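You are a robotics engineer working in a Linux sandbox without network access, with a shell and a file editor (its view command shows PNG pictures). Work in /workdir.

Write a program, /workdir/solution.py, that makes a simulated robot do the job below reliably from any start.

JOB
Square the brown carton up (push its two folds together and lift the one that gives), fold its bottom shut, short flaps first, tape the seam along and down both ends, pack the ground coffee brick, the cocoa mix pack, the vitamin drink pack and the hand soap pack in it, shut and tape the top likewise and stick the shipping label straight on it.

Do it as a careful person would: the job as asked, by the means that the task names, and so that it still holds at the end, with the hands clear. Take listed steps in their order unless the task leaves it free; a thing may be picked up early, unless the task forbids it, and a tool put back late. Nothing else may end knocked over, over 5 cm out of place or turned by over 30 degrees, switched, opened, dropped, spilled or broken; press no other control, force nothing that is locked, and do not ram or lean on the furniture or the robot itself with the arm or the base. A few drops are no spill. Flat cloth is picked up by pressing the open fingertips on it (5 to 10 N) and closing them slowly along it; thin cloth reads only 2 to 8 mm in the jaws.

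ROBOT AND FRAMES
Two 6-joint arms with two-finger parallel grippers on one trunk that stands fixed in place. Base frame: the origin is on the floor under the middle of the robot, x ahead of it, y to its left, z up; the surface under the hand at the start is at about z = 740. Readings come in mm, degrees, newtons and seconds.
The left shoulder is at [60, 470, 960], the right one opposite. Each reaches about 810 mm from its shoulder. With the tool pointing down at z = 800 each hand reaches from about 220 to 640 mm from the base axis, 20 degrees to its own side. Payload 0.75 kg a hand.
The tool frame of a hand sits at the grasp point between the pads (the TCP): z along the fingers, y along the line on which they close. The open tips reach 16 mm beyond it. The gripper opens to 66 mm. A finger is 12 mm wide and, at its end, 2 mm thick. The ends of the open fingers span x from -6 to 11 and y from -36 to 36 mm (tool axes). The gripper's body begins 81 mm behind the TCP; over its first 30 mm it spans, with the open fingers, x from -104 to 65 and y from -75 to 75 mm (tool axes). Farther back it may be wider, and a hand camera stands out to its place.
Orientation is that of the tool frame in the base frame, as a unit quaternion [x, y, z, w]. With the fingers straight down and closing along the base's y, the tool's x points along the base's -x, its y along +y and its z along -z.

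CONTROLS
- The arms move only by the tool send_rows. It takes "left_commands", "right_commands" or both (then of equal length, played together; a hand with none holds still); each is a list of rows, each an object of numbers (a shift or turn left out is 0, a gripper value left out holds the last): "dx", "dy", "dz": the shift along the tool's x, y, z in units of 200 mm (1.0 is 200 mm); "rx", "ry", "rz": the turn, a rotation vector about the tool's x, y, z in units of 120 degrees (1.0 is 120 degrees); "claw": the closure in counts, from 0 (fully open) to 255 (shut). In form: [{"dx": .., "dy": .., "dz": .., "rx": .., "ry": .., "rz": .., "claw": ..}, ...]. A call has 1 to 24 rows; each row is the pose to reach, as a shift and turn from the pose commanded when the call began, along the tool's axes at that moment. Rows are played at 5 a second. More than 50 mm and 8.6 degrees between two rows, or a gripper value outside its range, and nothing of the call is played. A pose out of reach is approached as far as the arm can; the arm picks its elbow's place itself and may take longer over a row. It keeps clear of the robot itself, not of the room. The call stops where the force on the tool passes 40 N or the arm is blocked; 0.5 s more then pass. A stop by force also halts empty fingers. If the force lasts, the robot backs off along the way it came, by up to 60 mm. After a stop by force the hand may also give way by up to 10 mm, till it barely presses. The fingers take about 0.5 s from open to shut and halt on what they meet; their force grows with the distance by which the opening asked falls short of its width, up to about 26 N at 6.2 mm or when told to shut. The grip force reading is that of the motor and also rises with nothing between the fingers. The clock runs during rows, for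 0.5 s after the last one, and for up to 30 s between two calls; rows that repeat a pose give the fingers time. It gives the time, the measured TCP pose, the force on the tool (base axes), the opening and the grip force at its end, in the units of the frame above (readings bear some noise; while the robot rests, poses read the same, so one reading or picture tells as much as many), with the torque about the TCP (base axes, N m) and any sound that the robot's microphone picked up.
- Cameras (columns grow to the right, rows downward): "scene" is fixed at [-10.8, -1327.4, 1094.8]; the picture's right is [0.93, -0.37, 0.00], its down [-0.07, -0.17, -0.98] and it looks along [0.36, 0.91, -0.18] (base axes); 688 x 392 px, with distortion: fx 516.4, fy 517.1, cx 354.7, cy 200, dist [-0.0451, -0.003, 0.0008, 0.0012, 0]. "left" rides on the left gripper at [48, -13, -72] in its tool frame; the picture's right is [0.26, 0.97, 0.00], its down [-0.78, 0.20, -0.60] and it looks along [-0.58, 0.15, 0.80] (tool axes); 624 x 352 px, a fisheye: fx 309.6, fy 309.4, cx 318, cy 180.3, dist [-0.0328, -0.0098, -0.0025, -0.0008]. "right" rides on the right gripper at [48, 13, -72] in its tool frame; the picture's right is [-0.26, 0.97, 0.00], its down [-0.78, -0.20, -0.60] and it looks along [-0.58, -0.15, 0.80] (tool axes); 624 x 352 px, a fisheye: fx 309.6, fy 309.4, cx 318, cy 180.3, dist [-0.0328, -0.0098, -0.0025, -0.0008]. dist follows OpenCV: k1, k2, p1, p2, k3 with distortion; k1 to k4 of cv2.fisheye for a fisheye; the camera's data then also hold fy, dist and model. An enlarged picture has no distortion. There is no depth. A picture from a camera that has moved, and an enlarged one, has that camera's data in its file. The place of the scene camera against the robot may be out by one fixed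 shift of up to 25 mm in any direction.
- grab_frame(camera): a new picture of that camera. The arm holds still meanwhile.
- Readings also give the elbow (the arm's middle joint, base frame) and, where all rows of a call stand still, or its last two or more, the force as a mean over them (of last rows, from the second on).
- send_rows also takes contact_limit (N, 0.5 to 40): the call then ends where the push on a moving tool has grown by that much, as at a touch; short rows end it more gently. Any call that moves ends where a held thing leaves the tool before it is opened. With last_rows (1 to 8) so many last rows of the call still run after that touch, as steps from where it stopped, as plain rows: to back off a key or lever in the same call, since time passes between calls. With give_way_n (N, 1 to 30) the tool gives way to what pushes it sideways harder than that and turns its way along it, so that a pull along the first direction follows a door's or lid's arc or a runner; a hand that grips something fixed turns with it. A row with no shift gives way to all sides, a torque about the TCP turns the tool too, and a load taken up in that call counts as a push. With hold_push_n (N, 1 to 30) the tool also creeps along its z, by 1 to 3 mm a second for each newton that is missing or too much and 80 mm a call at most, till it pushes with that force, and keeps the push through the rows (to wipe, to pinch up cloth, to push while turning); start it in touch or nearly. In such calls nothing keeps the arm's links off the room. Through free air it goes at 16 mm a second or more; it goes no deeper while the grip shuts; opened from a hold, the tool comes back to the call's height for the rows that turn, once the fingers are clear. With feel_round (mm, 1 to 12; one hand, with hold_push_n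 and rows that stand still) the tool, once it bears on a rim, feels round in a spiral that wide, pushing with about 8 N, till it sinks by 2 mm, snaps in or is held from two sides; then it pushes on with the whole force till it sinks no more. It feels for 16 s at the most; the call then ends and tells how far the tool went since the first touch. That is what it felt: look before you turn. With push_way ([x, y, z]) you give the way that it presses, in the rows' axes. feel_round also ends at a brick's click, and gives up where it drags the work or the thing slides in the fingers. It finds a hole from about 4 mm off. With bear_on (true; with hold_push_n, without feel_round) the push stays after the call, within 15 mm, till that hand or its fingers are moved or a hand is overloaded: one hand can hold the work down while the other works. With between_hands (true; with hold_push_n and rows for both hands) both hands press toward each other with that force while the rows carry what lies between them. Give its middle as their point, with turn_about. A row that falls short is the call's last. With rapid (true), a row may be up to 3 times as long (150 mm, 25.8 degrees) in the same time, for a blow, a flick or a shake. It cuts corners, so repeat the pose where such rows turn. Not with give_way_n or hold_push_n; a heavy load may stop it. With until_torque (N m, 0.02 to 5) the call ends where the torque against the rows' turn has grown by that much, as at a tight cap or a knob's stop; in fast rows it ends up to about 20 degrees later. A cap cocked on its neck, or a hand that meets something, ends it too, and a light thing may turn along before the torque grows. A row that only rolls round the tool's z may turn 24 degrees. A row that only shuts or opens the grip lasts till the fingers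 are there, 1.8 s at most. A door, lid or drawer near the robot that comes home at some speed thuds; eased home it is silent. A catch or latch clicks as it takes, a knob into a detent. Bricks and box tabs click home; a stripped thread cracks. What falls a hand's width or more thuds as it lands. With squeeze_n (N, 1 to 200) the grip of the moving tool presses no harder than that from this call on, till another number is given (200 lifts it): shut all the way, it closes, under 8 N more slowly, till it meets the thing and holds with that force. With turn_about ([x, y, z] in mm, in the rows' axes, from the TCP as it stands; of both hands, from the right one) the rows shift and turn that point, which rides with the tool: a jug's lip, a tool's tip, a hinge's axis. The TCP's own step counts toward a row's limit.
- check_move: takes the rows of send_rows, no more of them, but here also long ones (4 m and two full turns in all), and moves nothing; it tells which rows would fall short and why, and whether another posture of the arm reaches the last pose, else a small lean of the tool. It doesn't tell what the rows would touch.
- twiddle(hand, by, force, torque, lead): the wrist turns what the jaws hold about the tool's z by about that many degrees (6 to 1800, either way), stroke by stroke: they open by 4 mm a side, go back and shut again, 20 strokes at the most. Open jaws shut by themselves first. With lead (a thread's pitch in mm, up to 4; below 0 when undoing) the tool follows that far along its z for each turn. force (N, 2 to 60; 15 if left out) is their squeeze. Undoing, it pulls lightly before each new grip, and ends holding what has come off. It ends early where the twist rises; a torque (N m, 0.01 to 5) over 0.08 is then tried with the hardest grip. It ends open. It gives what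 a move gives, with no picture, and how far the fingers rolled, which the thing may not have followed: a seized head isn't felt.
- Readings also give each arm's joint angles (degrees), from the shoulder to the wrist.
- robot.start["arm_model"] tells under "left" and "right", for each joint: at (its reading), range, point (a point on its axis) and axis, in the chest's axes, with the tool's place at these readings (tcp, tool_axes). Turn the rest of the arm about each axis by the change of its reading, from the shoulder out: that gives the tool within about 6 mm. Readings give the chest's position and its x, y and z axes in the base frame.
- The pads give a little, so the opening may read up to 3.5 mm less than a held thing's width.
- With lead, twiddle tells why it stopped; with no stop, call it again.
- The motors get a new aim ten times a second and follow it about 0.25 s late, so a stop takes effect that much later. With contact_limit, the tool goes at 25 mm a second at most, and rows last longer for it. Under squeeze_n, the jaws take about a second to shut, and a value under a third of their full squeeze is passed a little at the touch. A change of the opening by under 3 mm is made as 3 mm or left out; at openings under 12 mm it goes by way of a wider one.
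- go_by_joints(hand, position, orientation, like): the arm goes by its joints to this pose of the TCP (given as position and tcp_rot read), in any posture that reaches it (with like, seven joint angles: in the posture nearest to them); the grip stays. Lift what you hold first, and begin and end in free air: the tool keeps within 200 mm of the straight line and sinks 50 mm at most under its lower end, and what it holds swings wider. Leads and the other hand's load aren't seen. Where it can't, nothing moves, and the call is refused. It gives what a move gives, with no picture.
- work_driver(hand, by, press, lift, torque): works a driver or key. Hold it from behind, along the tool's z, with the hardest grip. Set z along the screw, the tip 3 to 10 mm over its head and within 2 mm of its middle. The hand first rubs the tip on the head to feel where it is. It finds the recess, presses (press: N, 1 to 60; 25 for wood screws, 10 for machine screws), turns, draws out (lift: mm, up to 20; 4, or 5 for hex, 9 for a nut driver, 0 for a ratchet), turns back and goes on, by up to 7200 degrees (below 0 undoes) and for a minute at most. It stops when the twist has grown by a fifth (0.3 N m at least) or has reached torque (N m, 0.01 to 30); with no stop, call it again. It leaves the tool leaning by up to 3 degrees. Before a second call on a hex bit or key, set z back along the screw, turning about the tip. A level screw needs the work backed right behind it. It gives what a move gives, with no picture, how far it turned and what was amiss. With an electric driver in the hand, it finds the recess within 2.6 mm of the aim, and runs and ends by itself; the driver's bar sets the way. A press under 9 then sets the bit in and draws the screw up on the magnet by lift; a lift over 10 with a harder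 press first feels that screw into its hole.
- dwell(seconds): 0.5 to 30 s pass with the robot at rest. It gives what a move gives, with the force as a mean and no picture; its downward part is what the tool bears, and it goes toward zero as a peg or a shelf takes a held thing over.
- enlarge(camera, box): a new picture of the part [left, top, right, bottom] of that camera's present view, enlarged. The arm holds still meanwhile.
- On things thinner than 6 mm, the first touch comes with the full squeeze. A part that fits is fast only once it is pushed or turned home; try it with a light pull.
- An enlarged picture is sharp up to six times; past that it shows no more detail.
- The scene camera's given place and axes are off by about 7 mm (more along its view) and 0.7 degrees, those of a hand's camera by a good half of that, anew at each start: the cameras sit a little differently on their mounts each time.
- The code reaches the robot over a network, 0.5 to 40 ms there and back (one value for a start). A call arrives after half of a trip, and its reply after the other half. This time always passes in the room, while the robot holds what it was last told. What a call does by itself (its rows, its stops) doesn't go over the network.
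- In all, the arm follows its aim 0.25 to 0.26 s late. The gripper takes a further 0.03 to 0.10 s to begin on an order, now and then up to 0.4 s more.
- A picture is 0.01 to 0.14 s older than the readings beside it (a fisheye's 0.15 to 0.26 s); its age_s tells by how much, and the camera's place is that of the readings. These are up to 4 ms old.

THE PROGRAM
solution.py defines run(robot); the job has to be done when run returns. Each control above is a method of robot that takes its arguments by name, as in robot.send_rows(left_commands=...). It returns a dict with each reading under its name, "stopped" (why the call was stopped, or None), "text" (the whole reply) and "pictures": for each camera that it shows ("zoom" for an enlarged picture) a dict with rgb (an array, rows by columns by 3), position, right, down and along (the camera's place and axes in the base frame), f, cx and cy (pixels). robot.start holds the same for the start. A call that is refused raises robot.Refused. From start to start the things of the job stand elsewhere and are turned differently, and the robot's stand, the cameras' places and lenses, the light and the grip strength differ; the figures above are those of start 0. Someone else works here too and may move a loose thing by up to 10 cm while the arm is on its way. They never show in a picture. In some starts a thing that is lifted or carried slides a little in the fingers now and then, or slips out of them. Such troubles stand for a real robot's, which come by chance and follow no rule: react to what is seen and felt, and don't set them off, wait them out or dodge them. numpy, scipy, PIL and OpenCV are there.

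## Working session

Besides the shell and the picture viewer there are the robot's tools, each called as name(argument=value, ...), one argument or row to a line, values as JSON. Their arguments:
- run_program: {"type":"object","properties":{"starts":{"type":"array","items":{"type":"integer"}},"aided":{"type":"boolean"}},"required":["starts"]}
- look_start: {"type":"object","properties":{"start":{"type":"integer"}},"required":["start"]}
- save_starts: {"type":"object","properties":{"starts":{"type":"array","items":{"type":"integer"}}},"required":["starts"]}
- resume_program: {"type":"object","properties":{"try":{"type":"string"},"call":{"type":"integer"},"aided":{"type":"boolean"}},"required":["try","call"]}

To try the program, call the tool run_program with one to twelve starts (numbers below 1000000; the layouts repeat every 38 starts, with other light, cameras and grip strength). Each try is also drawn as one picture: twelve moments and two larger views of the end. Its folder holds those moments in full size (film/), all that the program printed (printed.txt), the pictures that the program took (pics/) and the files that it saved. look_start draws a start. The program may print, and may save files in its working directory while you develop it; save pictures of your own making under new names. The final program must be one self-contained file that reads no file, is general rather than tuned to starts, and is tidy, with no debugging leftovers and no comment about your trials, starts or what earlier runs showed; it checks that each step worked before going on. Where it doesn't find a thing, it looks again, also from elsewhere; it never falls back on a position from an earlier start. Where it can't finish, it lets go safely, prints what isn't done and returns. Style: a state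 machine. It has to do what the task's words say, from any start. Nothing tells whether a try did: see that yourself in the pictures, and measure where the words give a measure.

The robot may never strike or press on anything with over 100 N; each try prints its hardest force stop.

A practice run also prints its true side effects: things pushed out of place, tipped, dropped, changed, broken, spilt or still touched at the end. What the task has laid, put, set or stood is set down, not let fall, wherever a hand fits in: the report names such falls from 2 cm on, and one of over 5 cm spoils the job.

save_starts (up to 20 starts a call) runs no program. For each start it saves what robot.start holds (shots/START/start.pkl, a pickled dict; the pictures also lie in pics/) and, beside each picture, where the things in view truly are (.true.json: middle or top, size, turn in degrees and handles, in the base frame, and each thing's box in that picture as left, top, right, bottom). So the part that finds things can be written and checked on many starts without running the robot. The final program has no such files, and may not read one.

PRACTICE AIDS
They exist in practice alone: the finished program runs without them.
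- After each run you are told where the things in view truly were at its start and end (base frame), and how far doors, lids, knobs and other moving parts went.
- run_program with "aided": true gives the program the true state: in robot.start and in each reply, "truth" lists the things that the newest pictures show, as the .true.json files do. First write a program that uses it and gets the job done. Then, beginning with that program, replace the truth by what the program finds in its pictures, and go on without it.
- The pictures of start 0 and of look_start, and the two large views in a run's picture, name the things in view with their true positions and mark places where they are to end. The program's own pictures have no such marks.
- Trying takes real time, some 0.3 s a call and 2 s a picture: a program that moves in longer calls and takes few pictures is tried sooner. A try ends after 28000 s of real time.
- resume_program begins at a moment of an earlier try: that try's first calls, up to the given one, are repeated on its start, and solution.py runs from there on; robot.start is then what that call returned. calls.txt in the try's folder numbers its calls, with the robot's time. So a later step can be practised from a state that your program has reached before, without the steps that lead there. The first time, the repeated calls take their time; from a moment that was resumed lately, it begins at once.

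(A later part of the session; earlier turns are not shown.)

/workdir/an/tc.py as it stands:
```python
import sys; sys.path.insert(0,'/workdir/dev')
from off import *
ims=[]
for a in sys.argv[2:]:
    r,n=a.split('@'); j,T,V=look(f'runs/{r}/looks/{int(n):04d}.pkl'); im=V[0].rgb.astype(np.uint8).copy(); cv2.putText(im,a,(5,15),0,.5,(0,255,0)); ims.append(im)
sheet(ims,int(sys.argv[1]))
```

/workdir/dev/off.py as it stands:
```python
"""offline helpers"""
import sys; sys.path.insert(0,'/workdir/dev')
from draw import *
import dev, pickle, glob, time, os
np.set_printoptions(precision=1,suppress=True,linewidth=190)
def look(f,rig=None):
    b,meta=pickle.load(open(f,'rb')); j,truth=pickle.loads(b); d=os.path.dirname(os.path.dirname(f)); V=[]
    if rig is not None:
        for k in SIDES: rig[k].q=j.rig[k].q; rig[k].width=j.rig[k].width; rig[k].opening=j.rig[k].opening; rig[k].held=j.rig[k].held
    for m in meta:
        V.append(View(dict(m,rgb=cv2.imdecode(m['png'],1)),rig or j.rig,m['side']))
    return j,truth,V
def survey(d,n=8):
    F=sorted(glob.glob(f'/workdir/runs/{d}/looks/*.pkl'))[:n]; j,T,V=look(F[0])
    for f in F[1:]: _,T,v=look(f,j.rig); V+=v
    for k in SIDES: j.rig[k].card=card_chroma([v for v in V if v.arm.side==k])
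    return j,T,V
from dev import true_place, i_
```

View /workdir/runs/124_start77/film.png

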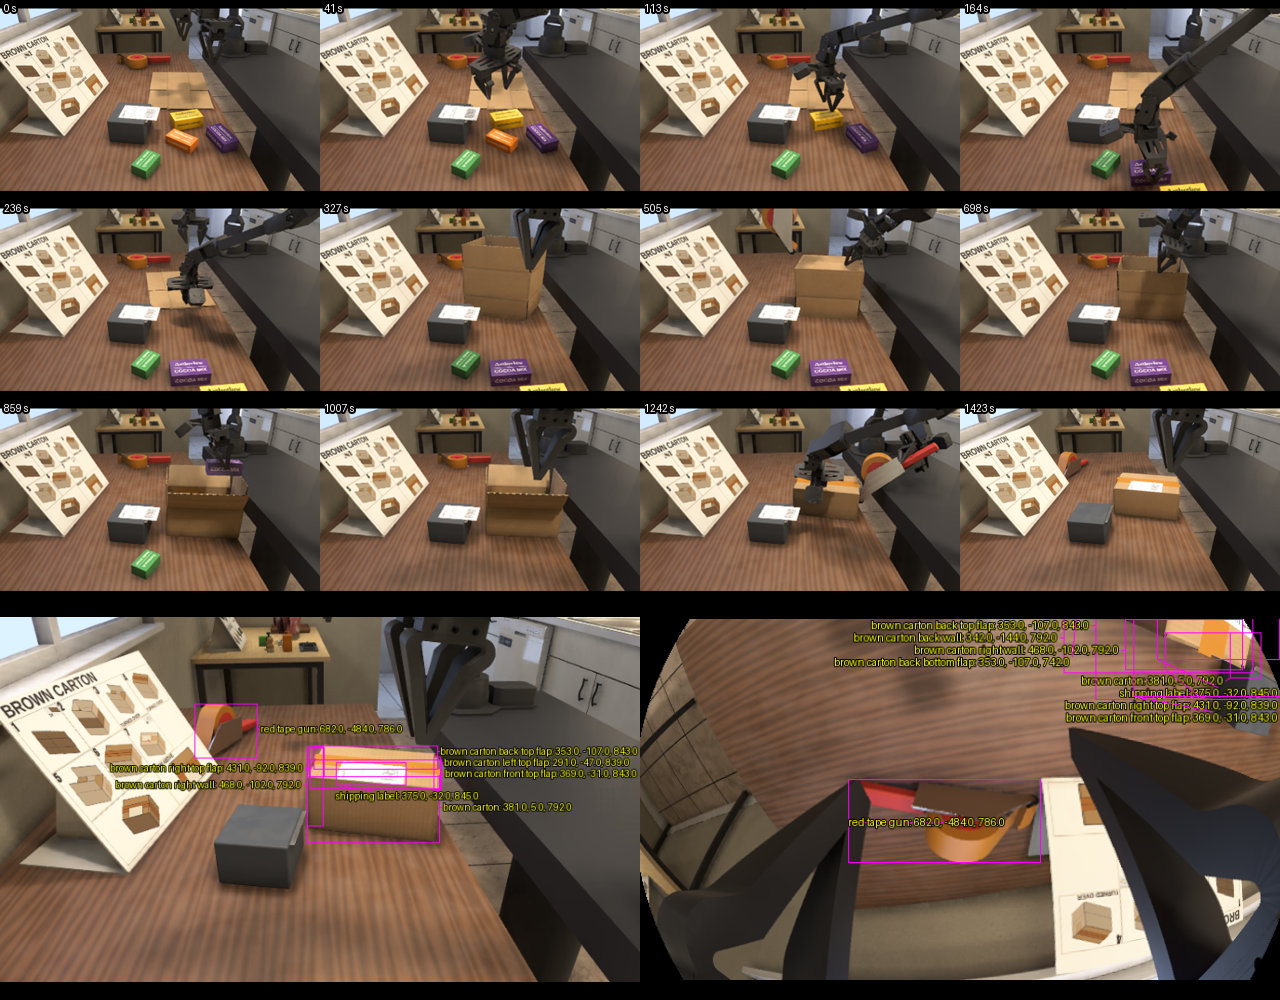

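```bash
cd /workdir; sed -n '/447 t=804/,/FOLD_SHORT/p' runs/124_start77/out.txt | cut -c1-200 | head -80; cat src/g_plan.py | head -250
```

```text
447 t=804 FETCH_PACK
  450 see cocoa  51/57 [415,285,-180] by [0,0,0] err[-1,2,0]
   ! 454 stopped in row 6 (left hand): the held thing left the tool; the commanded pose is now the measured one
FETCH_PACK: stopped in row 6 (left hand): the held thing left the tool; the commanded pose is now the measured one
454 t=813 RECOVER
460 t=820 CHECK_PACKS
  466 insp 0.79 uprig [337,49,-9,92,-1,-3,-31,-39] err [0,1,0,0,-1,-3,1,-3] 
   inside [1.1 0.  0.  0. ]
470 t=833 FETCH_PACK
  473 see cocoa  40/44 [418,285,-178] by [0,1,2] err[0,2,0]
  476 see cocoa  50/59 [418,284,-179] by [0,0,0] err[0,1,-1]
480 t=845 STOW_PACK
  486 insp 0.80 uprig [336,49,-9,92,-2,-3,-31,-39] err [0,1,0,0,-2,-3,1,-3] 
  490 see cocoa  48/48 [-1,0,-1,1,-1,1] by [-1,0,-1,1,-1,1] err[2,2,0]
498 t=874 CHECK_PACKS
  504 insp 0.79 uprig [337,49,-8,92,-1,-3,-32,-38] err [0,1,1,0,-1,-3,0,-3] 
   inside [1.1 0.8 0.  0. ]
508 t=888 FETCH_PACK
  511 see vitami 42/55 [493,375,-179] by [-1,0,0] err[-1,2,0]
515 t=897 STOW_PACK
  521 insp 0.79 uprig [337,49,-9,92,-2,-2,-33,-38] err [0,1,0,-1,-2,-2,-1,-3] 
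  527 see vitami 28/48 [-2,0,-1,1,1,1] by [-2,0,-1,1,1,1] err[1,1,0]
533 t=935 CHECK_PACKS
  539 insp 0.76 uprig [338,45,-9,92,-1,-3,-32,-38] err [0,1,0,0,-1,-3,-1,-3] 
   inside [1.1 0.9 1.3 0. ]
543 t=948 FETCH_PACK
  546 see hand s 31/52 [520,244,54] by [-1,0,-1] err[0,2,-1]
551 t=958 STOW_PACK
  557 insp 0.80 uprig [338,45,-9,92,-1,-3,-32,-38] err [0,1,0,0,-1,-3,0,-3] 
  562 see hand s 37/40 [-1,-1,-1,0,4,-2] by [-1,-1,-1,0,4,-2] err[1,1,2]
568 t=988 CHECK_PACKS
  574 insp 0.79 uprig [338,45,-9,92,-1,-3,-31,-38] err [0,1,0,0,-1,-3,0,-3] 
   inside [1.1 0.9 1.3 1. ]
578 t=1001 SPREAD_FLAPS
  584 insp 0.82 uprig [338,45,-9,92,-1,-2,-32,-38] err [0,1,0,0,-1,-2,-1,-3] 
594 t=1029 FOLD_SHORT_FLAPS


# ---------------------------------------------------------------------------------------------
# Where on the table each piece of work is done
# ---------------------------------------------------------------------------------------------

def squaring_ways(carton):
    return [(LEFT, fixed_fold_stop(carton, wall)) for wall in (2, 83)] + \
           [(RIGHT, rising_fold_push(carton, wall)) for wall in (2, 60, 100, 135)]


def closing_ways(carton):
    ways = [(side, long_flap_pinch(carton, side, angle)) for side in SIDES for angle in (0, -75)]
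    ways += [(RIGHT, backed(short_flap_pinch(carton, flap, 0), 45)) for flap in (Carton.FAR, Carton.NEAR)]
    ways += [(side, long_flap_push(carton, side, 90)) for side in SIDES]
    ways += [(LEFT, short_flaps_hold(carton)[0]), (LEFT, seam_span(carton, 3)), (LEFT, side_hold(carton, 3))]
    return ways + [(RIGHT, gun_at(carton, *place) @ GUN_GRIP) for place in ((165, 5, 85), TAPE_WAY[-1])]


def footprint(carton, margin=0):
    """A box round a lying carton's outline or a standing carton's walls."""
    x = (-110, 260) if carton.lies() else span(228)
    y = span(254 if carton.lies() else 158)
    return box(carton.frame(), (x[0] - margin, x[1] + margin), (y[0] - margin, y[1] + margin), (0, 60))


class Planner(Workplace):
    """Chooses the spots for the work, and where the packs wait meanwhile."""

    def __init__(self, robot):
        super().__init__(robot)
        self.squaring_spot = self.closing_spot = self.packing_spot = self.gun_place = None

    def fixtures(self):
        return FURNITURE[1:] + self.leaflet + self.feeder.boxes() + self.gun.boxes()

    def awkwardness(self, ways, shapes, room=30):
        """By how many mm the hands have to stretch, and they or the carton's shapes come too near to what stands fast."""
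        fixtures, hand = self.fixtures(), skin(hand_boxes(np.eye(4), SHUT), 45)
        stretch = sum(np.interp(reach(side, M), (545, 572, 700), (0, 27, 900)) for side, M in ways)
        cramp = sum(np.interp(clearance(at(M, hand), fixtures, 20), (-30, 8, 20), (500, 24, 0)) for _, M in ways)
        return stretch + cramp + 3 * sum(max(0, room - clearance(skin([shape], 30), fixtures, room)) for shape in shapes)

    def overhang(self, carton, margin):
        return max(0, self.near_edge + margin - skin([footprint(carton)], 500)[:, 0].min())

    def choose_spots(self):
        def best(preferred, xs, ys, yaws, cost):
            return min((vec(*spot) for spot in itertools.product(xs, ys, yaws)),
                       key=lambda spot: cost(spot) + 0.15 * norm((spot - preferred) * (1, 1, 3)))

        def for_squaring(spot):
            carton = self.carton.moved(spot, "flat")
            leaning = box(carton.frame(), (-190, -110), span(254), (45, 110))
            return self.awkwardness(squaring_ways(carton), [footprint(carton), leaning]) + self.overhang(carton, -50)

        def for_closing(spot):
            tall, low = (self.carton.moved(spot, stance, 90, [0] * 4) for stance in ("upturned", "upright"))
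            roller = box(low.frame(), (110, 160), span(60), (30, 100))
            clamps = [(side, half_turn_way(tall, side)[i]) for side in SIDES for i in (2, -3)]
            return self.awkwardness(closing_ways(tall) + closing_ways(low) + clamps, [footprint(low), roller]) / 2 + \
                3 * self.overhang(low, -28) + 2 * max(0, PLATFORM[0] + 75 - at(low.frame(), -114 * X)[0])

        def for_packing(spot):
            carton = self.carton.moved(spot, "upright", 90, [0] * 4)
            ways = [(LEFT, M) for pack in self.packs for M in packing_way(carton, pack, pack_grip(pack, 0, 18, 0))[::3]]
            ways += [(side, long_flap_pinch(carton, side, -75)) for side in SIDES]
            return self.awkwardness(ways, [footprint(carton)]) / 2 + 3 * self.overhang(carton, -25) + \
                max(0, spot[1] + 380 - self.left_edge)

        self.packing_spot = best((335, 0, -20), range(305, 410, 15), range(-30, 90, 15), (-40, -25, -10), for_packing)
        self.squaring_spot = best((370, -125, -90), range(305, 410, 15), range(-170, -90, 15), (-100, -90, -80), for_squaring)
        self.closing_spot = best((375, -65, -18), range(330, 410, 15), range(-140, -40, 15), (-32, -25, -18, -11), for_closing)

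    def landing(self):
        """The tube as it is to stand after its quarter turn: near the closing spot, with room for its slanting walls."""
        def cost(carton):
            ways = [(side, long_flap_pinch(carton, side)) for side in SIDES]
            return self.awkwardness(ways, carton.boxes()[2::3], 40) + 3 * self.overhang(carton, -30) + \
                0.2 * norm(carton.values[:3] - self.closing_spot)

        steps = itertools.product((-30, -15, 0, 15), (-30, -15, 0), (0, 10, 20))
        return min((self.carton.moved(self.closing_spot + step, "upturned", 75, [0] * 4) for step in steps), key=cost)

    def turning_spot(self):
        """Where the carton is rolled over: near where it stands, with room round it."""
        def cost(carton):
            clamps = [(side, half_turn_way(carton, side)[i]) for side in SIDES for i in (2, -3)]
            return self.awkwardness(clamps, [footprint(carton)], 35) + 3 * self.overhang(carton, -15) + \
                0.2 * norm(carton.values[:3] - self.carton.values[:3])

        steps = itertools.product((-45, -30, -15, 0, 15), (-30, -15, 0, 15, 30), [0])
        return min((self.carton.moved(self.carton.values[:3] + step) for step in steps), key=cost).values[:3]

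    def slide_plan(self):
        """The flat carton's stages: where it lies, shifted to where there is room, turned there, at the squaring spot."""
        carton, goal, fixtures = self.carton, self.carton.moved(self.squaring_spot), self.fixtures()[1:]
        here, yaw, outline = carton.middle(), carton.values[2], skin([box(np.eye(4), (-110, 260), span(254), (5, 5))], 25)
        outline = outline[(np.abs(outline[:, :2] - (75, 0)) > (180, 120)).any(1)]

        def room(*stages):
            points = np.concatenate([at(M, outline) for M in dense([stage.frame() for stage in stages], 40, 8)])
            return clearance(points, fixtures, 24)

        turn = wrap(goal.values[2] - yaw)
        if abs(turn) < 4 or abs(turn) < 10 and room(carton.centred(goal.middle(), yaw)) > min(room(goal), 24) - 8:
            turn, goal = 0, carton.centred(goal.middle(), yaw)

        def plan(middle):
            return [carton, carton.centred(middle, yaw), carton.centred(middle, yaw + turn), goal]

        def cost(middle):
            stages = plan(middle)
            turning = [carton.centred(middle, yaw + share * turn) for share in np.linspace(0, 1, 2 + int(abs(turn) / 25))]
            presses = [(side, top_press(side, at(stage.frame(), point), 32)) for stage in turning[::len(turning) - 1]
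                       for side, point in turning_points(stages[1], stages[2]).items()]
            lacks = (min(room(carton), 24) - room(*stages[:2]), 24 - room(*turning), min(room(goal), 24) - room(*stages[2:]))
            return 4 * np.maximum(lacks, 0).sum() + (self.awkwardness(presses, []) / 2 + 12 * (norm(middle - here) > 1) if turn else 0) + \
                0.05 * norm(middle - goal.middle()) + max(0, self.near_edge + 80 - middle[0])

        return plan(min([here, goal.middle()] + [vec(x, y, TABLE) for x in range(290, 450, 20) for y in range(-330, -140, 20)], key=cost))

    def work_zones(self):
        """Boxes in which no pack may lie."""
        stages = [stage.frame() for stage in self.slide_plan()]
        zones = [footprint(self.carton.moved((*M[:2, 3], yaw_of(M))), 22) for M in dense(stages, 50, 15)[1:]]
        M = flat_pose(*self.squaring_spot)
        zones += [box(M, (-185, -110), span(290), (0, 60)), box(M, (-300, -110), span(110), (0, 60))]
        zones += [box(flat_pose(*self.closing_spot), span(110), (0, 255), (0, 60))]
        return zones + [footprint(self.carton.moved(spot, "upright"), 75) for spot in (self.closing_spot, self.packing_spot)]

    def gaps(self, pack, spots, *groups):
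        """For each group of boxes, how far from them the pack would lie at each spot; last, how far within the table."""
        outline = skin(pack.boxes(vec(0, 0, 0)), 35)
        outline = outline[outline[:, 2] == outline[:, 2].max()]
        turned = {yaw: outline @ rot(Z, yaw).T for yaw in set(spots[:, 2])}
        points = np.array([turned[yaw] + (x, y, 0) for x, y, yaw in spots])
        edges = np.minimum(points[..., 0].min(1) - self.near_edge, self.left_edge - points[..., 1].max(1))
        return [np.min([distances(points, *b).min(1) for b in boxes], 0) for boxes in groups] + [edges]

    def neighbours(self, pack):
        return [b for thing in self.packs + [self.carton] if thing is not pack for b in thing.boxes()]

    def spot_costs(self, pack, spots):
        """How bad the spots are for a pack that the left hand is to take later."""
        neighbours, fixtures, edges = self.gaps(pack, spots, self.neighbours(pack), self.fixtures())
        stretch = np.linalg.norm(spots[:, :2] - SHOULDER[LEFT][:2], axis=1)
        lacks = np.array([22 - edges, 26 - neighbours, 60 - fixtures, stretch - 520, 260 - stretch])
        return np.where((edges > 2) & (neighbours > 10), (4, 3, 2, 1, 1) @ np.maximum(lacks, 0), math.inf)

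    def parking_places(self, pack):
        """Places (x, y, yaw) outside of the work zones, the best first."""
        spots = np.array(list(itertools.product(np.arange(self.near_edge + 35, 690, 15.0),
                                                np.arange(60, self.left_edge - 30, 15.0), range(0, 180, 30))))
        room = self.gaps(pack, spots, self.work_zones())[0]
        costs = self.spot_costs(pack, spots) - 0.3 * np.minimum(room, 110) + 20 * np.maximum(-room, 0)
        return [spots[i] for i in np.argsort(costs)[:25] if costs[i] < math.inf]

    def pose_cost(self, side, M, opening, *ignored):
        """How awkward it is for a hand to come down to this pose; infinite where it cannot."""
        found = self.rig[side].posture_for([backed(M, 50), M]) if reach(side, M) < 585 else None
        if not found:
            return math.inf
        hand, obstacles = skin(hand_boxes(np.eye(4), opening), 12), self.obstacles(*ignored)[1:]
        room = min(clearance(at(backed(M, back), hand), obstacles, 25) + back / 10 for back in (0, 25, 50))
        return found[0] + 4 * (25 - room) if room > 2 else math.inf

    def grip_cost(self, pack, spot, grip):
        return self.pose_cost(LEFT, pack.frame(spot) @ grip, pack.opening, pack)

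    def next_to_park(self, waiting):
        """The pack, grip and place for the handiest move out of the work zones; None if there is none."""
        takes = [(self.grip_cost(pack, pack.values, grip) + abs(lean) + abs(offset), pack, grip)
                 for pack in waiting for flip in (0, 180) for lean in (0, 18, -18, 30, -35) for offset in (0, 14, -14)
                 for grip in [pack_grip(pack, flip, lean, offset)]]
        places = {}
        for cost, pack, grip in sorted(takes, key=lambda take: take[0])[:12]:
            if cost < math.inf:
                if pack not in places:
                    places[pack] = self.parking_places(pack)
                puts = [(self.grip_cost(pack, spot, grip) + 4 * rank, spot)
                        for rank, place in enumerate(places[pack]) for spot in (place, place + (0, 0, 180))]
                cost, spot = min(puts, key=lambda put: put[0], default=(math.inf, None))
                if cost < math.inf:
                    return pack, grip, spot
        return None

    def packing_grip(self, pack):
        """The handiest grip on a pack of those with which the hand fits into the carton; None if there is none."""
        cost, grip = min(((self.grip_cost(pack, pack.values, grip) + 10 * rank, grip)
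                          for rank, (lean, offset) in enumerate(((15, -4), (22, 4), (6, -16), (-3, -26)))
                          for grip in (pack_grip(pack, flip, lean, offset) for flip in (0, 180))), key=lambda take: take[0])
        return grip if cost < math.inf else None

    def gun_grip(self, place):
        """The grip on the gun at a place. Where the wrist would come near its limit, the jaws are set askew."""
        def cost(twist):
            M = place @ askew(twist)
            found = self.rig[RIGHT].posture_for([backed(M, 50), M, reachable(RIGHT, shift(M, Gun.hover * Z))])
            return found[0] + 7 * abs(twist) if found else math.inf

        def askew(twist):
            return about(GUN_GRIP, GUN_GRIP[:3, 3], Z, twist)

        return askew(min((0, 8, -8, 16, -16), key=cost))

    def nudge_plan(self, pack):
        """The hand and way that slide a pack, by its top, to where the left hand can take it better."""
        steps = np.array([length * rot(Z, angle)[:, 0] for angle in range(0, 360, 20) for length in (45, 80, 115, 150)])
        costs = self.spot_costs(pack, pack.values + steps) + 0.2 * np.linalg.norm(steps, axis=1)
        for share in (0.25, 0.5, 0.75):
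            costs[self.gaps(pack, pack.values + share * steps, self.neighbours(pack) + self.fixtures())[0] < 6] = math.inf
        for i in np.argsort(costs)[:12]:
            point, options = at(pack.frame(), pack.size[2] * Z) - 8 * unit(steps[i]), []
            for side, lean, azimuth in itertools.product(SIDES, (15, 35), (0, -50, 50, -100, 100)):
                M = top_press(side, point, lean, azimuth)
                way = [M, shift(M, steps[i])]
                options.append((sum(self.pose_cost(side, M, SHUT, pack) for M in way), side, way))
            cost, side, way = min(options, key=lambda option: option[0])
            if cost + costs[i] < math.inf:
                return side, way
        raise Trouble(f"no hand can get at the {pack.name}")

    def peeling_grip(self):
        """The grip on the label with which the left hand can both peel it off and stick it on."""
        def cost(twist):
            ways = peeling_way(self.feeder, label_grip(twist)), sticking_way(self.carton, label_grip(twist))
            return sum((self.rig[LEFT].posture_for(way) or [1e4])[0] for way in ways) + 3 * abs(twist)

        return label_grip(min((0, -12, -24, -36, 12), key=cost))

    def labelling_spot(self):
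        """The nearest spot for the shut carton at which it is out of the left hand's way to the label."""
        here, grip = self.carton.values[:3], self.peeling_grip()
        hand = np.concatenate([at(M, skin(hand_boxes(np.eye(4), 40), 25)) for M in peeling_way(self.feeder, grip)[:3]])

        def cost(step):
            carton = self.carton.moved(here + step)
            walls = box(carton.frame(), span(228), span(158), (0, 106))
            ways = [(LEFT, M) for M in sticking_way(carton, grip)[::4]]
            return self.awkwardness(ways, [walls], 20) + 3 * self.overhang(carton, -25) + \
                6 * (22 - clearance(hand, [walls], 22)) + 0.1 * norm(step) + 25 * step.any()

        return here + min((vec(x, y, 0) for x in range(-45, 46, 15) for y in range(-195, 46, 15)), key=cost)
```

```bash
cd /workdir; sed -n '518,536p' runs/124_start77/calls.txt | cut -c1-260; grep -n "def packing_way" -A32 src/e_ways.py; grep -n "class Pack" -A50 src/b_things.py; cat dev/cfg.py
```

```text
518 900.5 s grab_frame
519 902.6 s send_rows
520 903.6 s dwell
521 903.6 s grab_frame
522 907.2 s send_rows
523 913.2 s send_rows
524 916.8 s send_rows
525 917.5 s send_rows
526 918.5 s dwell
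527 918.5 s grab_frame
528 920.6 s send_rows
529 923.8 s send_rows
530 925.3 s send_rows
531 928.6 s send_rows
532 934.0 s send_rows
533 935.2 s send_rows
534 937.7 s send_rows
535 938.7 s dwell
536 938.8 s grab_frame
175:def packing_way(carton, pack, grip):
176-    """The left hand's poses that bring a pack in over the left flap, and to its quarter of the floor.
177-
178-    The hand leans toward the carton's middle, where there is room for it, and the pack with it.
179-    """
180-    end, row = pack.quarter
181-    turn = rot(Z, 0 if grip[0, 0] * end > 0 else 180)
182-
183-    def hand(aside, height, roll):
184-        edge = vec(0, -row * pack.size[1] / 2, 0)
185-        place = vec(end * 50, aside, Carton.FLOOR + height) + edge
186-        return carton.frame() @ pose(place, rot(X, row * roll)) @ pose(-edge, turn) @ grip
187-
188-    return [hand(20 + row * 15, 185, 6), hand(row * 18, 95, 12), hand(row * 36, 30, 18), hand(row * 38, 7, 18)]
189-
190-
191-def label_grip(twist):
192-    """The left hand's pose on the label's end, in the label's frame. It comes from aside by twist."""
193-    return placed(vec(-40, 0, 0), rot(Z, twist) @ aim(X, -Y), TIP)
194-
195-
196-def label_way(place, stages):
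197-    """The label's frames while the fingertips on its end go through stages (along, height, pitch) over a place."""
198-    return [place @ pose((along, 0, height), rot(Y, pitch)) @ pose(40 * X) for along, height, pitch in stages]
199-
200-
201-def peeling_way(feeder, grip):
202-    """The jaws come nearly level over the label's free end, and draw it off upward."""
203-    stages = (-85, 14, 15), (-67, 6, 15), (-40, 0, 15), (-43, 14, 20), (-55, 50, 24), (-65, 115, 24)
204-    return [M @ grip for M in label_way(feeder.label_place(), stages)]
205-
206-
207-def sticking_way(carton, grip):
63:class Pack(Thing):
64-    period, hand, squeeze = 180, LEFT, 12
65-
66-    def __init__(self, name, tint, size, quarter):
67-        super().__init__(0, 0, 0)
68-        self.name, self.tint, self.size, self.quarter = name, tint, size, quarter
69-        self.grasp, self.opening = (size[1] - 6, size[1] + 3), min(OPEN, size[1] + 14)
70-        self.floor, self.moves = TABLE, 0
71-
72-    def packed(self):
73-        return self.floor > TABLE
74-
75-    @property
76-    def top(self):
77-        return self.floor + self.size[2]
78-
79-    def frame(self, values=None):
80-        return flat_pose(*(self.values if values is None else values), self.floor)
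81-
82-    def parts(self, values):
83-        return [part(self.frame(values), span(self.size[0]), span(self.size[1]), (0, self.size[2]), "solid", self.tint)]
84-
85-
86-class Label(Thing):
87-    """The shipping label. Its frame is in its middle, with x away from the end by which it is taken."""
88-
89-    name, tint = "shipping label", "white"
90-    LENGTH, WIDTH = 114, 76
91-
92-    def __init__(self, M, droop=(0, 0)):
93-        super().__init__(*M[:2, 3], yaw_of(M))
94-        self.top, self.droop = M[2, 3], droop
95-
96-    def frame(self, values=None):
97-        return flat_pose(*(self.values if values is None else values), self.top)
98-
99-    def parts(self, values):
100-        """Its three thirds; from the jaws, the second and the last hang down."""
101-        M, third, parts = self.frame(values) @ pose(-self.LENGTH / 2 * X), self.LENGTH / 3, []
102-        for bend in (*self.droop, 0):
103-            parts.append(part(M, (0, third), span(self.WIDTH), span(0.5), "sheet", self.tint))
104-            M = M @ pose(third * X, rot(Y, bend))
105-        return parts
106-
107-
108-class Feeder(Thing):
109-    """The label feeder. Its frame is under the label's middle, with x from the free end into the feeder."""
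110-
111-    name, tint, top, period = "label feeder", "white", TABLE + 75.5, 180
112-
113-    def __init__(self):
STOP=(); TRACE=('TAPE_SEAM',); HELP=False; START=3; PICS=None; FINE=0
```

```bash
cd /workdir; cat src/c_rig.py
```

```text
# ---------------------------------------------------------------------------------------------
# The arms
# ---------------------------------------------------------------------------------------------

STIFFNESS = vec(2.8, 4.5, 4.3, 0.9, 1.45, 0.25)     # N m for a degree
FRICTION = vec(0.17, 0.38, 0.29, 0.12, 0.22, 0.17)  # degrees by which a joint trails its command
LOADED_FRICTION = vec(0, 1.68, 0.69, 0, 0, 0)       # and how much more for each metre of the wrist's lever
SAG = np.array([[0, 1.21, 0, 0, 0, 0],              # degrees for each metre of the lever of elbow, wrist and TCP
                [0, 1.43, 1.23, 0, 0, 0],
                [0, 1.08, 0, 2.6, 1.35, 0]])
ROW_LENGTH, ROW_TURN, ROW_JOINT_TURN, ROWS_PER_CALL = 49.0, 8.5, 10.0, 24
SWEEP = vec(8, 8, 6, 3, 4, 2)                       # about how many mm the hand moves for a degree
ROOM = 24.0                                         # kept between a travelling hand and all else
TRUNK = [box(np.eye(4), (-400, -70), span(1600), (TABLE, 1500))] + \
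        [box(pose(shoulder), span(150), span(150), (-150, 70)) for shoulder in SHOULDER.values()]


class Stopped(Trouble):
    """The robot ended a move early."""


def tool_pose(side, q, errors):
    """The true tool pose; errors: six joint offsets, the shoulder's shift, the camera's shift and turn."""
    return shift(forward(side, q + errors[:6]), errors[6:9])


def camera_pose(side, q, errors):
    return tool_pose(side, q, errors) @ nominal_mount(side) @ pose(errors[9:12], turn_matrix(errors[12:15]))


class Arm:
    """What is known of one arm: its readings, its errors and what it was last told."""

    def __init__(self, side, reply):
        self.side = side
        self.errors = np.zeros(15)
        self.trim = np.zeros(6)     # added to the joint goals so that the arm comes to rest on them
        self.drift = np.zeros(6)    # the way each joint last turned, -1 to 1
        self.forces = []            # (force, point of the tool) that the arm is to exert
        self.held = None            # what it carries
        self.opening = OPEN
        self.card = (0.22, 0.32)    # the carton's colour in this hand's camera
        self.read(reply)
        self.rest_here()

    def read(self, reply):
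        side = self.side
        self.reported = pose(reply[side + "_position"], Rotation.from_quat(reply[side + "_tcp_rot"]).as_matrix())
        q = np.delete(np.array(reply[side + "_joint angles"], float), 2)
        J = np.radians(jacobian(side, q)[:3])
        miss = self.reported[:3, 3] - forward(side, q)[:3, 3]
        self.q = q + np.clip(J.T @ np.linalg.solve(J @ J.T + np.eye(3), miss), -0.1, 0.1)
        self.force = np.array(reply.get(side + "_mean force", reply[side + "_wrist_force"]), float)
        self.width = reply[side + "_grip_width"]

    def rest_here(self):
        """Takes the present pose for the commanded one, as the robot does after a stop."""
        self.commanded = self.reported
        self.goal_q = self.q.copy()
        self.aimed_q = self.goal_q + self.trim

    def tool(self, q=None):
        return tool_pose(self.side, self.q if q is None else q, self.errors)

    def goal(self):
        return self.tool(self.goal_q)

    def lag(self):
        return self.tool()[:3, 3] - self.goal()[:3, 3]

    def astray(self):
        return np.abs(self.q - self.goal_q).max() > 45 or np.greater(gap_between(self.tool(), self.goal()), (90, 25)).any()

    def exert(self, force=None, point=(0, 0, 0)):
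        self.forces = [] if force is None else [(force, point)]

    def grasps(self, thing):
        return thing.grasp[0] < self.width < thing.grasp[1]

    def postures(self, M):
        return [q - self.errors[:6] for q in inverse(self.side, shift(M, -self.errors[6:9]))]

    def follow(self, poses, q):
        """The joint angles for a row of poses, each as near as can be to those before."""
        track = []
        for M in poses:
            options = [q + wrap(option - q) for option in self.postures(M)]
            if not options:
                raise Trouble(f"the {self.side} arm cannot reach {M[:3, 3].round()}")
            q = min(options, key=lambda option: np.abs(option - q).sum())
            if joint_margin(q) < 2:
                raise Trouble(f"the {self.side} arm meets a joint's limit at {M[:3, 3].round()}")
            track.append(q)
        return track

    def command(self, q):
        """The pose to command so that the soft joints come to q and exert the wanted forces."""
        aimed = q + self.trim
        self.drift = np.clip(self.drift + (aimed - self.aimed_q) / 0.12, -1, 1)
        self.goal_q, self.aimed_q = q, aimed
        M, joints, axes = links(self.side, q + self.errors[:6])

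        def torques(force, place):
            return (np.cross(place - joints, force) * axes).sum(1) / 1000

        levers = np.array([torques(Z, place) for place in (joints[2], joints[3], M[:3, 3])])
        loads = [(held.thing.weight * Z, at(held.in_tool(), held.thing.centre)) for held in [self.held] if held]
        bends = (SAG * levers).sum(0) + sum(torques(force, at(M, point)) / STIFFNESS for force, point in self.forces + loads)
        return forward(self.side, aimed + bends + self.drift * (FRICTION + LOADED_FRICTION * np.abs(levers[1])))

    def posture_for(self, way):
        """The best joint angles to begin a way with, and how awkward the way is; None if it cannot be gone."""
        poses, options = dense(way), []
        for q in self.postures(way[0]):
            try:
                track = np.array([q] + self.follow(poses, q))
            except Trouble:
                continue
            strains = (15 - min(joint_margin(q) for q in track), np.abs(np.diff(track, axis=0)).max() - 20,
                       max(reach(self.side, M) for M in poses) - 550, 16 - np.abs(track[:, 4]).min())
            options.append((np.abs(q - self.goal_q).sum() / 4 + np.maximum(strains, 0) @ (10, 3, 2, 6), q))
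        return min(options, key=lambda option: option[0], default=None)

    def body(self, opening=None):
        """The boxes of the hand and of what it carries, in the tool's frame."""
        carried = [(inv(self.tool()) @ place, half) for place, half in self.held.swept_boxes()] if self.held else []
        return hand_boxes(np.eye(4), self.opening if opening is None else opening) + carried

    def forearm(self, q):
        return links(self.side, q + self.errors[:6])[1][2:4] + self.errors[6:9]

    def own_boxes(self):
        return hand_boxes(self.tool(), self.opening) + [rod(*self.forearm(self.q), 38)]

    def boxes(self):
        return self.own_boxes() + (self.held.boxes() if self.held else [])

    def route(self, goal, obstacles, opening=None):
        """Postures that lead to the goal with room to spare; only near its ends may a route pass closer."""
        start, points = self.goal_q, skin(self.body(opening) + self.body(), 25)

        def room(q):
            forearm = np.linspace(*self.forearm(q), 8)
            return min(clearance(at(self.tool(q), points), obstacles + TRUNK, 40), clearance(forearm, obstacles, 80) - 40)

        def raised(q, height):
            options = self.postures(shift(self.tool(q), height * Z))
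            return min(options, key=lambda option: np.abs(option - q).sum(), default=q - height / 8 * np.eye(6)[1])

        def shortfall(corners, bearable):
            track = np.concatenate([np.linspace(a, b, 2 + int(np.abs(b - a) @ SWEEP / 30))
                                    for a, b in zip(corners, corners[1:])])
            worst = 0
            for q in track[rng.permutation(len(track))]:
                wanted = min([ROOM] + [gap - 3 + np.abs(q - end) @ SWEEP / 8 for end, gap in ends])
                worst = max(worst, wanted - room(q) if joint_margin(q) > 2 else 1e3)
                if worst >= bearable:
                    break
            return worst

        rng, ends = np.random.default_rng(1), [(q, room(q)) for q in (start, goal)]
        routes = [[]] + [[raised(start, a), raised(goal, b)] for a in (0, 60, 140, 240) for b in (0, 60, 140, 240)]
        for _ in range(60):
            via = start + (goal - start) * rng.random(6) + rng.normal((0, -20, -5, 0, 0, 0), (18, 15, 20, 25, 25, 25))
            routes.append([raised(start, rng.uniform(0, 150)), via, raised(goal, rng.uniform(0, 150))])
        routes.sort(key=lambda vias: (np.abs(np.diff([start] + vias + [goal], axis=0)) @ SWEEP).sum())
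        best, least = None, ROOM / 2
        for vias in routes:
            missing = shortfall([start] + vias + [goal], least)
            if missing < least:
                best, least = vias + [goal], missing
            if least == 0:
                break
        if best is None:
            raise Trouble(f"the {self.side} arm has no free way to {self.tool(goal)[:3, 3].round()}")
        return best


def other(side):
    return RIGHT if side == LEFT else LEFT


def listed(poses):
    return poses if isinstance(poses, list) else [poses]


class Rig:
    """Moves the two arms in true base coordinates."""

    def __init__(self, robot):
        self.robot = robot
        self.arms = {side: Arm(side, robot.start) for side in SIDES}
        self.heard = ""

    def __getitem__(self, side):
        return self.arms[side]

    def call(self, name, **arguments):
        try:
            reply = getattr(self.robot, name)(**arguments)
        except self.robot.Refused as refusal:
            raise Trouble(f"{name} was refused: {refusal}") from refusal
        if "left_position" in reply:
            for arm in self.arms.values():
                arm.read(reply)
        self.heard += " ".join(line for line in reply["text"].split("\n") if line.startswith("heard"))
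        return reply

    def wake(self, side):
        """A short move by joints, after which the commanded pose is known."""
        arm = self[side]
        M = shift(arm.reported, 10 * Z)
        arm.trim[:] = 0
        arm.rest_here()
        self.call("go_by_joints", hand=side, position=M[:3, 3].tolist(), like=np.insert(arm.q, 2, 0).tolist(),
                  orientation=Rotation.from_matrix(M[:3, :3]).as_quat().tolist())
        arm.rest_here()
        arm.commanded = M

    def play(self, tracks, openings=None, **options):
        """Plays joint goals, one a row. An opening is one value or a list with one for each row."""
        count = max(len(track) for track in tracks.values())
        steps = {side: [] for side in tracks}
        last = {side: self[side].commanded for side in tracks}
        row, short = 0, False
        while row < count or short:
            short = False
            for side, track in tracks.items():
                M = self[side].command(track[min(row, len(track) - 1)])
                length, turn = gap_between(last[side], M)
                excess = max(length / ROW_LENGTH, turn / ROW_TURN)
                if excess > 1:
                    M, short = between(last[side], M, [1 / excess])[0], True
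                wanted = listed((openings or {}).get(side, [None]))
                steps[side].append((M, wanted[min(row, len(wanted) - 1)]))
                last[side] = M
            row += 1
        for first in range(0, row, ROWS_PER_CALL):
            self.send({side: steps[side][first:first + ROWS_PER_CALL] for side in tracks}, options)
        for side in tracks:
            if self[side].astray():
                self.wake(side)
                raise Stopped(f"the {side} arm is not where it was sent")

    def send(self, steps, options):
        commands = {}
        for side, poses in steps.items():
            arm, rows = self[side], []
            for M, opening in poses:
                D = inv(arm.commanded) @ M
                row = dict(zip(("dx", "dy", "dz", "rx", "ry", "rz"),
                               np.r_[D[:3, 3] / 200, turn_vector(D[:3, :3]) / 120].tolist()))
                if opening is not None:
                    arm.opening = float(np.clip(opening, SHUT, OPEN))
                    row["claw"] = 255 * (1 - arm.opening / OPEN)
                rows.append(row)
            commands[side + "_commands"] = rows
        reply = self.call("send_rows", **commands, **options)
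        for side, poses in steps.items():
            self[side].commanded = poses[-1][0]
            if reply["stopped"]:
                self[side].rest_here()
        if reply["stopped"]:
            raise Stopped(reply["stopped"])

    def move(self, ways, step=30, turn=6.5, openings=None, **options):
        """Straight lines through the poses of each side, by step mm and turn degrees a row at most."""
        ways = {side: listed(way) for side, way in ways.items()}
        tracks = {side: [self[side].goal_q] for side in ways}
        for leg in range(max(len(way) for way in ways.values())):
            ends = {side: (self[side].tool(tracks[side][-1]), way[min(leg, len(way) - 1)]) for side, way in ways.items()}
            gaps = np.array([gap_between(*pair) for pair in ends.values()])
            count = max(1, math.ceil((gaps / (step, turn)).max() - 1e-3))
            for _ in range(3):
                shares = np.arange(1, count + 1) / count
                legs = {side: self[side].follow(between(*ends[side], shares), tracks[side][-1]) for side in ways}
                fastest = max(np.abs(np.diff([tracks[side][-1]] + legs[side], axis=0)).max() for side in ways)
                if fastest < 1.5 * ROW_JOINT_TURN:
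                    break
                count *= 2
            for side in ways:
                tracks[side] += legs[side]
        self.play({side: track[1:] for side, track in tracks.items()}, openings, **options)

    def swing(self, routes, step=36, openings=None):
        """Straight lines in joint space through the postures of each side."""
        fine, rows = {}, {}
        for side, route in routes.items():
            corners = [self[side].goal_q] + list(route)
            fine[side] = np.concatenate([np.linspace(a, b, 25) for a, b in zip(corners, corners[1:])])
            tools = [self[side].tool(q) for q in fine[side]]
            costs = np.array([gap_between(A, B) for A, B in zip(tools, tools[1:])]) / (step, step / 5)
            joints = np.abs(np.diff(fine[side], axis=0)).max(1) / ROW_JOINT_TURN
            rows[side] = np.r_[0, np.cumsum(np.maximum(costs.max(1), joints) + 1e-9)]
        count = max(1, math.ceil(max(r[-1] for r in rows.values())))
        shares = np.arange(1, count + 1) / count
        self.play({side: list(np.column_stack([np.interp(shares * rows[side][-1], rows[side], joint)
                                               for joint in fine[side].T])) for side in routes}, openings)

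    def travel(self, side, q, obstacles, opening=None, step=36):
        route = self[side].route(q, obstacles + self[other(side)].boxes(), opening)
        self.swing({side: route}, step, None if opening is None else {side: opening})

    def stay(self, sides, rows=1, openings=None, **options):
        self.play({side: [self[side].goal_q] * rows for side in sides}, openings, **options)

    def grip(self, side, opening, rows=2, **options):
        self.stay([side], rows, {side: opening}, **options)

    def settle(self, *sides, within=1.8, along=None):
        """Trims the commands till the tools rest on their goals, or do so along one axis. For free hands."""
        weights = vec(1, 1, 1, 150, 150, 150)
        for _ in range(3 if along is None else 7):
            off = []
            for side in sides:
                arm = self[side]
                now, goal = arm.tool(), arm.goal()
                length, turn = gap_between(now, goal)
                miss = np.r_[-arm.lag(), np.radians(turn_vector(goal[:3, :3] @ now[:3, :3].T))]
                if along is not None:
                    length, turn, miss = abs(miss[:3] @ along), 0, np.r_[along * (miss[:3] @ along), 0, 0, 0]
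                if length > within or turn > within / 1.5:
                    J = jacobian(side, arm.goal_q) * weights[:, None]
                    change = np.degrees(np.linalg.solve(J.T @ J + 30**2 * np.eye(6), J.T @ (miss * weights)))
                    arm.trim = np.clip(arm.trim + 0.8 * change, -4, 4)
                    off.append(side)
            if not off:
                return
            self.stay(off)

    def picture(self, side):
        return self.call("grab_frame", camera=side)["pictures"][side]
```

```bash
cd /workdir; ls runs/124_start77/ck | tr '\n' ' '; python3 an/tc.py 2 124_start77@521 124_start77@527 124_start77@542 124_start77@562
```

```text
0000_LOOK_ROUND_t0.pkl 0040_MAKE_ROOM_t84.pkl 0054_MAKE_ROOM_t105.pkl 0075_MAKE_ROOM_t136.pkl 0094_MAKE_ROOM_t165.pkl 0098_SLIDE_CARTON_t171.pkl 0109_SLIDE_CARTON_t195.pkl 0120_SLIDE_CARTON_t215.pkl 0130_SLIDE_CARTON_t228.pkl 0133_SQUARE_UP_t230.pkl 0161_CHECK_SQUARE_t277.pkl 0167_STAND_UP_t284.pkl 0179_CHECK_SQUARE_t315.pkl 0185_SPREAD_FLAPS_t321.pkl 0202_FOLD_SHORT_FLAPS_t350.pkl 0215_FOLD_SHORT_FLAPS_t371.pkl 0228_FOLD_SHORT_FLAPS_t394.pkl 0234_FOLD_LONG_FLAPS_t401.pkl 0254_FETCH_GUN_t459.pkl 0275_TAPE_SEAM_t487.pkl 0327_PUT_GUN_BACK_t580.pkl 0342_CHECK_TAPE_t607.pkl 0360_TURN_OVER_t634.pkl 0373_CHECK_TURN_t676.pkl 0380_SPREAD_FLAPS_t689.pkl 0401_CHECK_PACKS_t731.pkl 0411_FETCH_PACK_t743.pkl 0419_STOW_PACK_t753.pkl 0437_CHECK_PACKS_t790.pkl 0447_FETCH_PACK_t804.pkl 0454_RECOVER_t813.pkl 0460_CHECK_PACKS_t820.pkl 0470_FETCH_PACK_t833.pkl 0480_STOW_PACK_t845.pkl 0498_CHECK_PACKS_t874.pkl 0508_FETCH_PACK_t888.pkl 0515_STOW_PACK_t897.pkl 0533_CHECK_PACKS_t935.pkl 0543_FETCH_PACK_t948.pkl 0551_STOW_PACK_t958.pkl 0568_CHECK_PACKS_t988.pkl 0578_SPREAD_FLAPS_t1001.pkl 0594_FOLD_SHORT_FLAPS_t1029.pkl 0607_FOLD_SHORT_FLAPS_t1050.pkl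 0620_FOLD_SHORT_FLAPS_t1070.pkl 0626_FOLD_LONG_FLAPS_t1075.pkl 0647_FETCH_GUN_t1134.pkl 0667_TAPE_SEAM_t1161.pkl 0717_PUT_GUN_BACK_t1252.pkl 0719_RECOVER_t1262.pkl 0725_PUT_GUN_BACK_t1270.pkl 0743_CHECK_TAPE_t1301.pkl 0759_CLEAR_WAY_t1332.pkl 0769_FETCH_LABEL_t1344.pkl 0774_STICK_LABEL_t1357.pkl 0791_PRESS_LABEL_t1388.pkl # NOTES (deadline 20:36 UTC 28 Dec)
```

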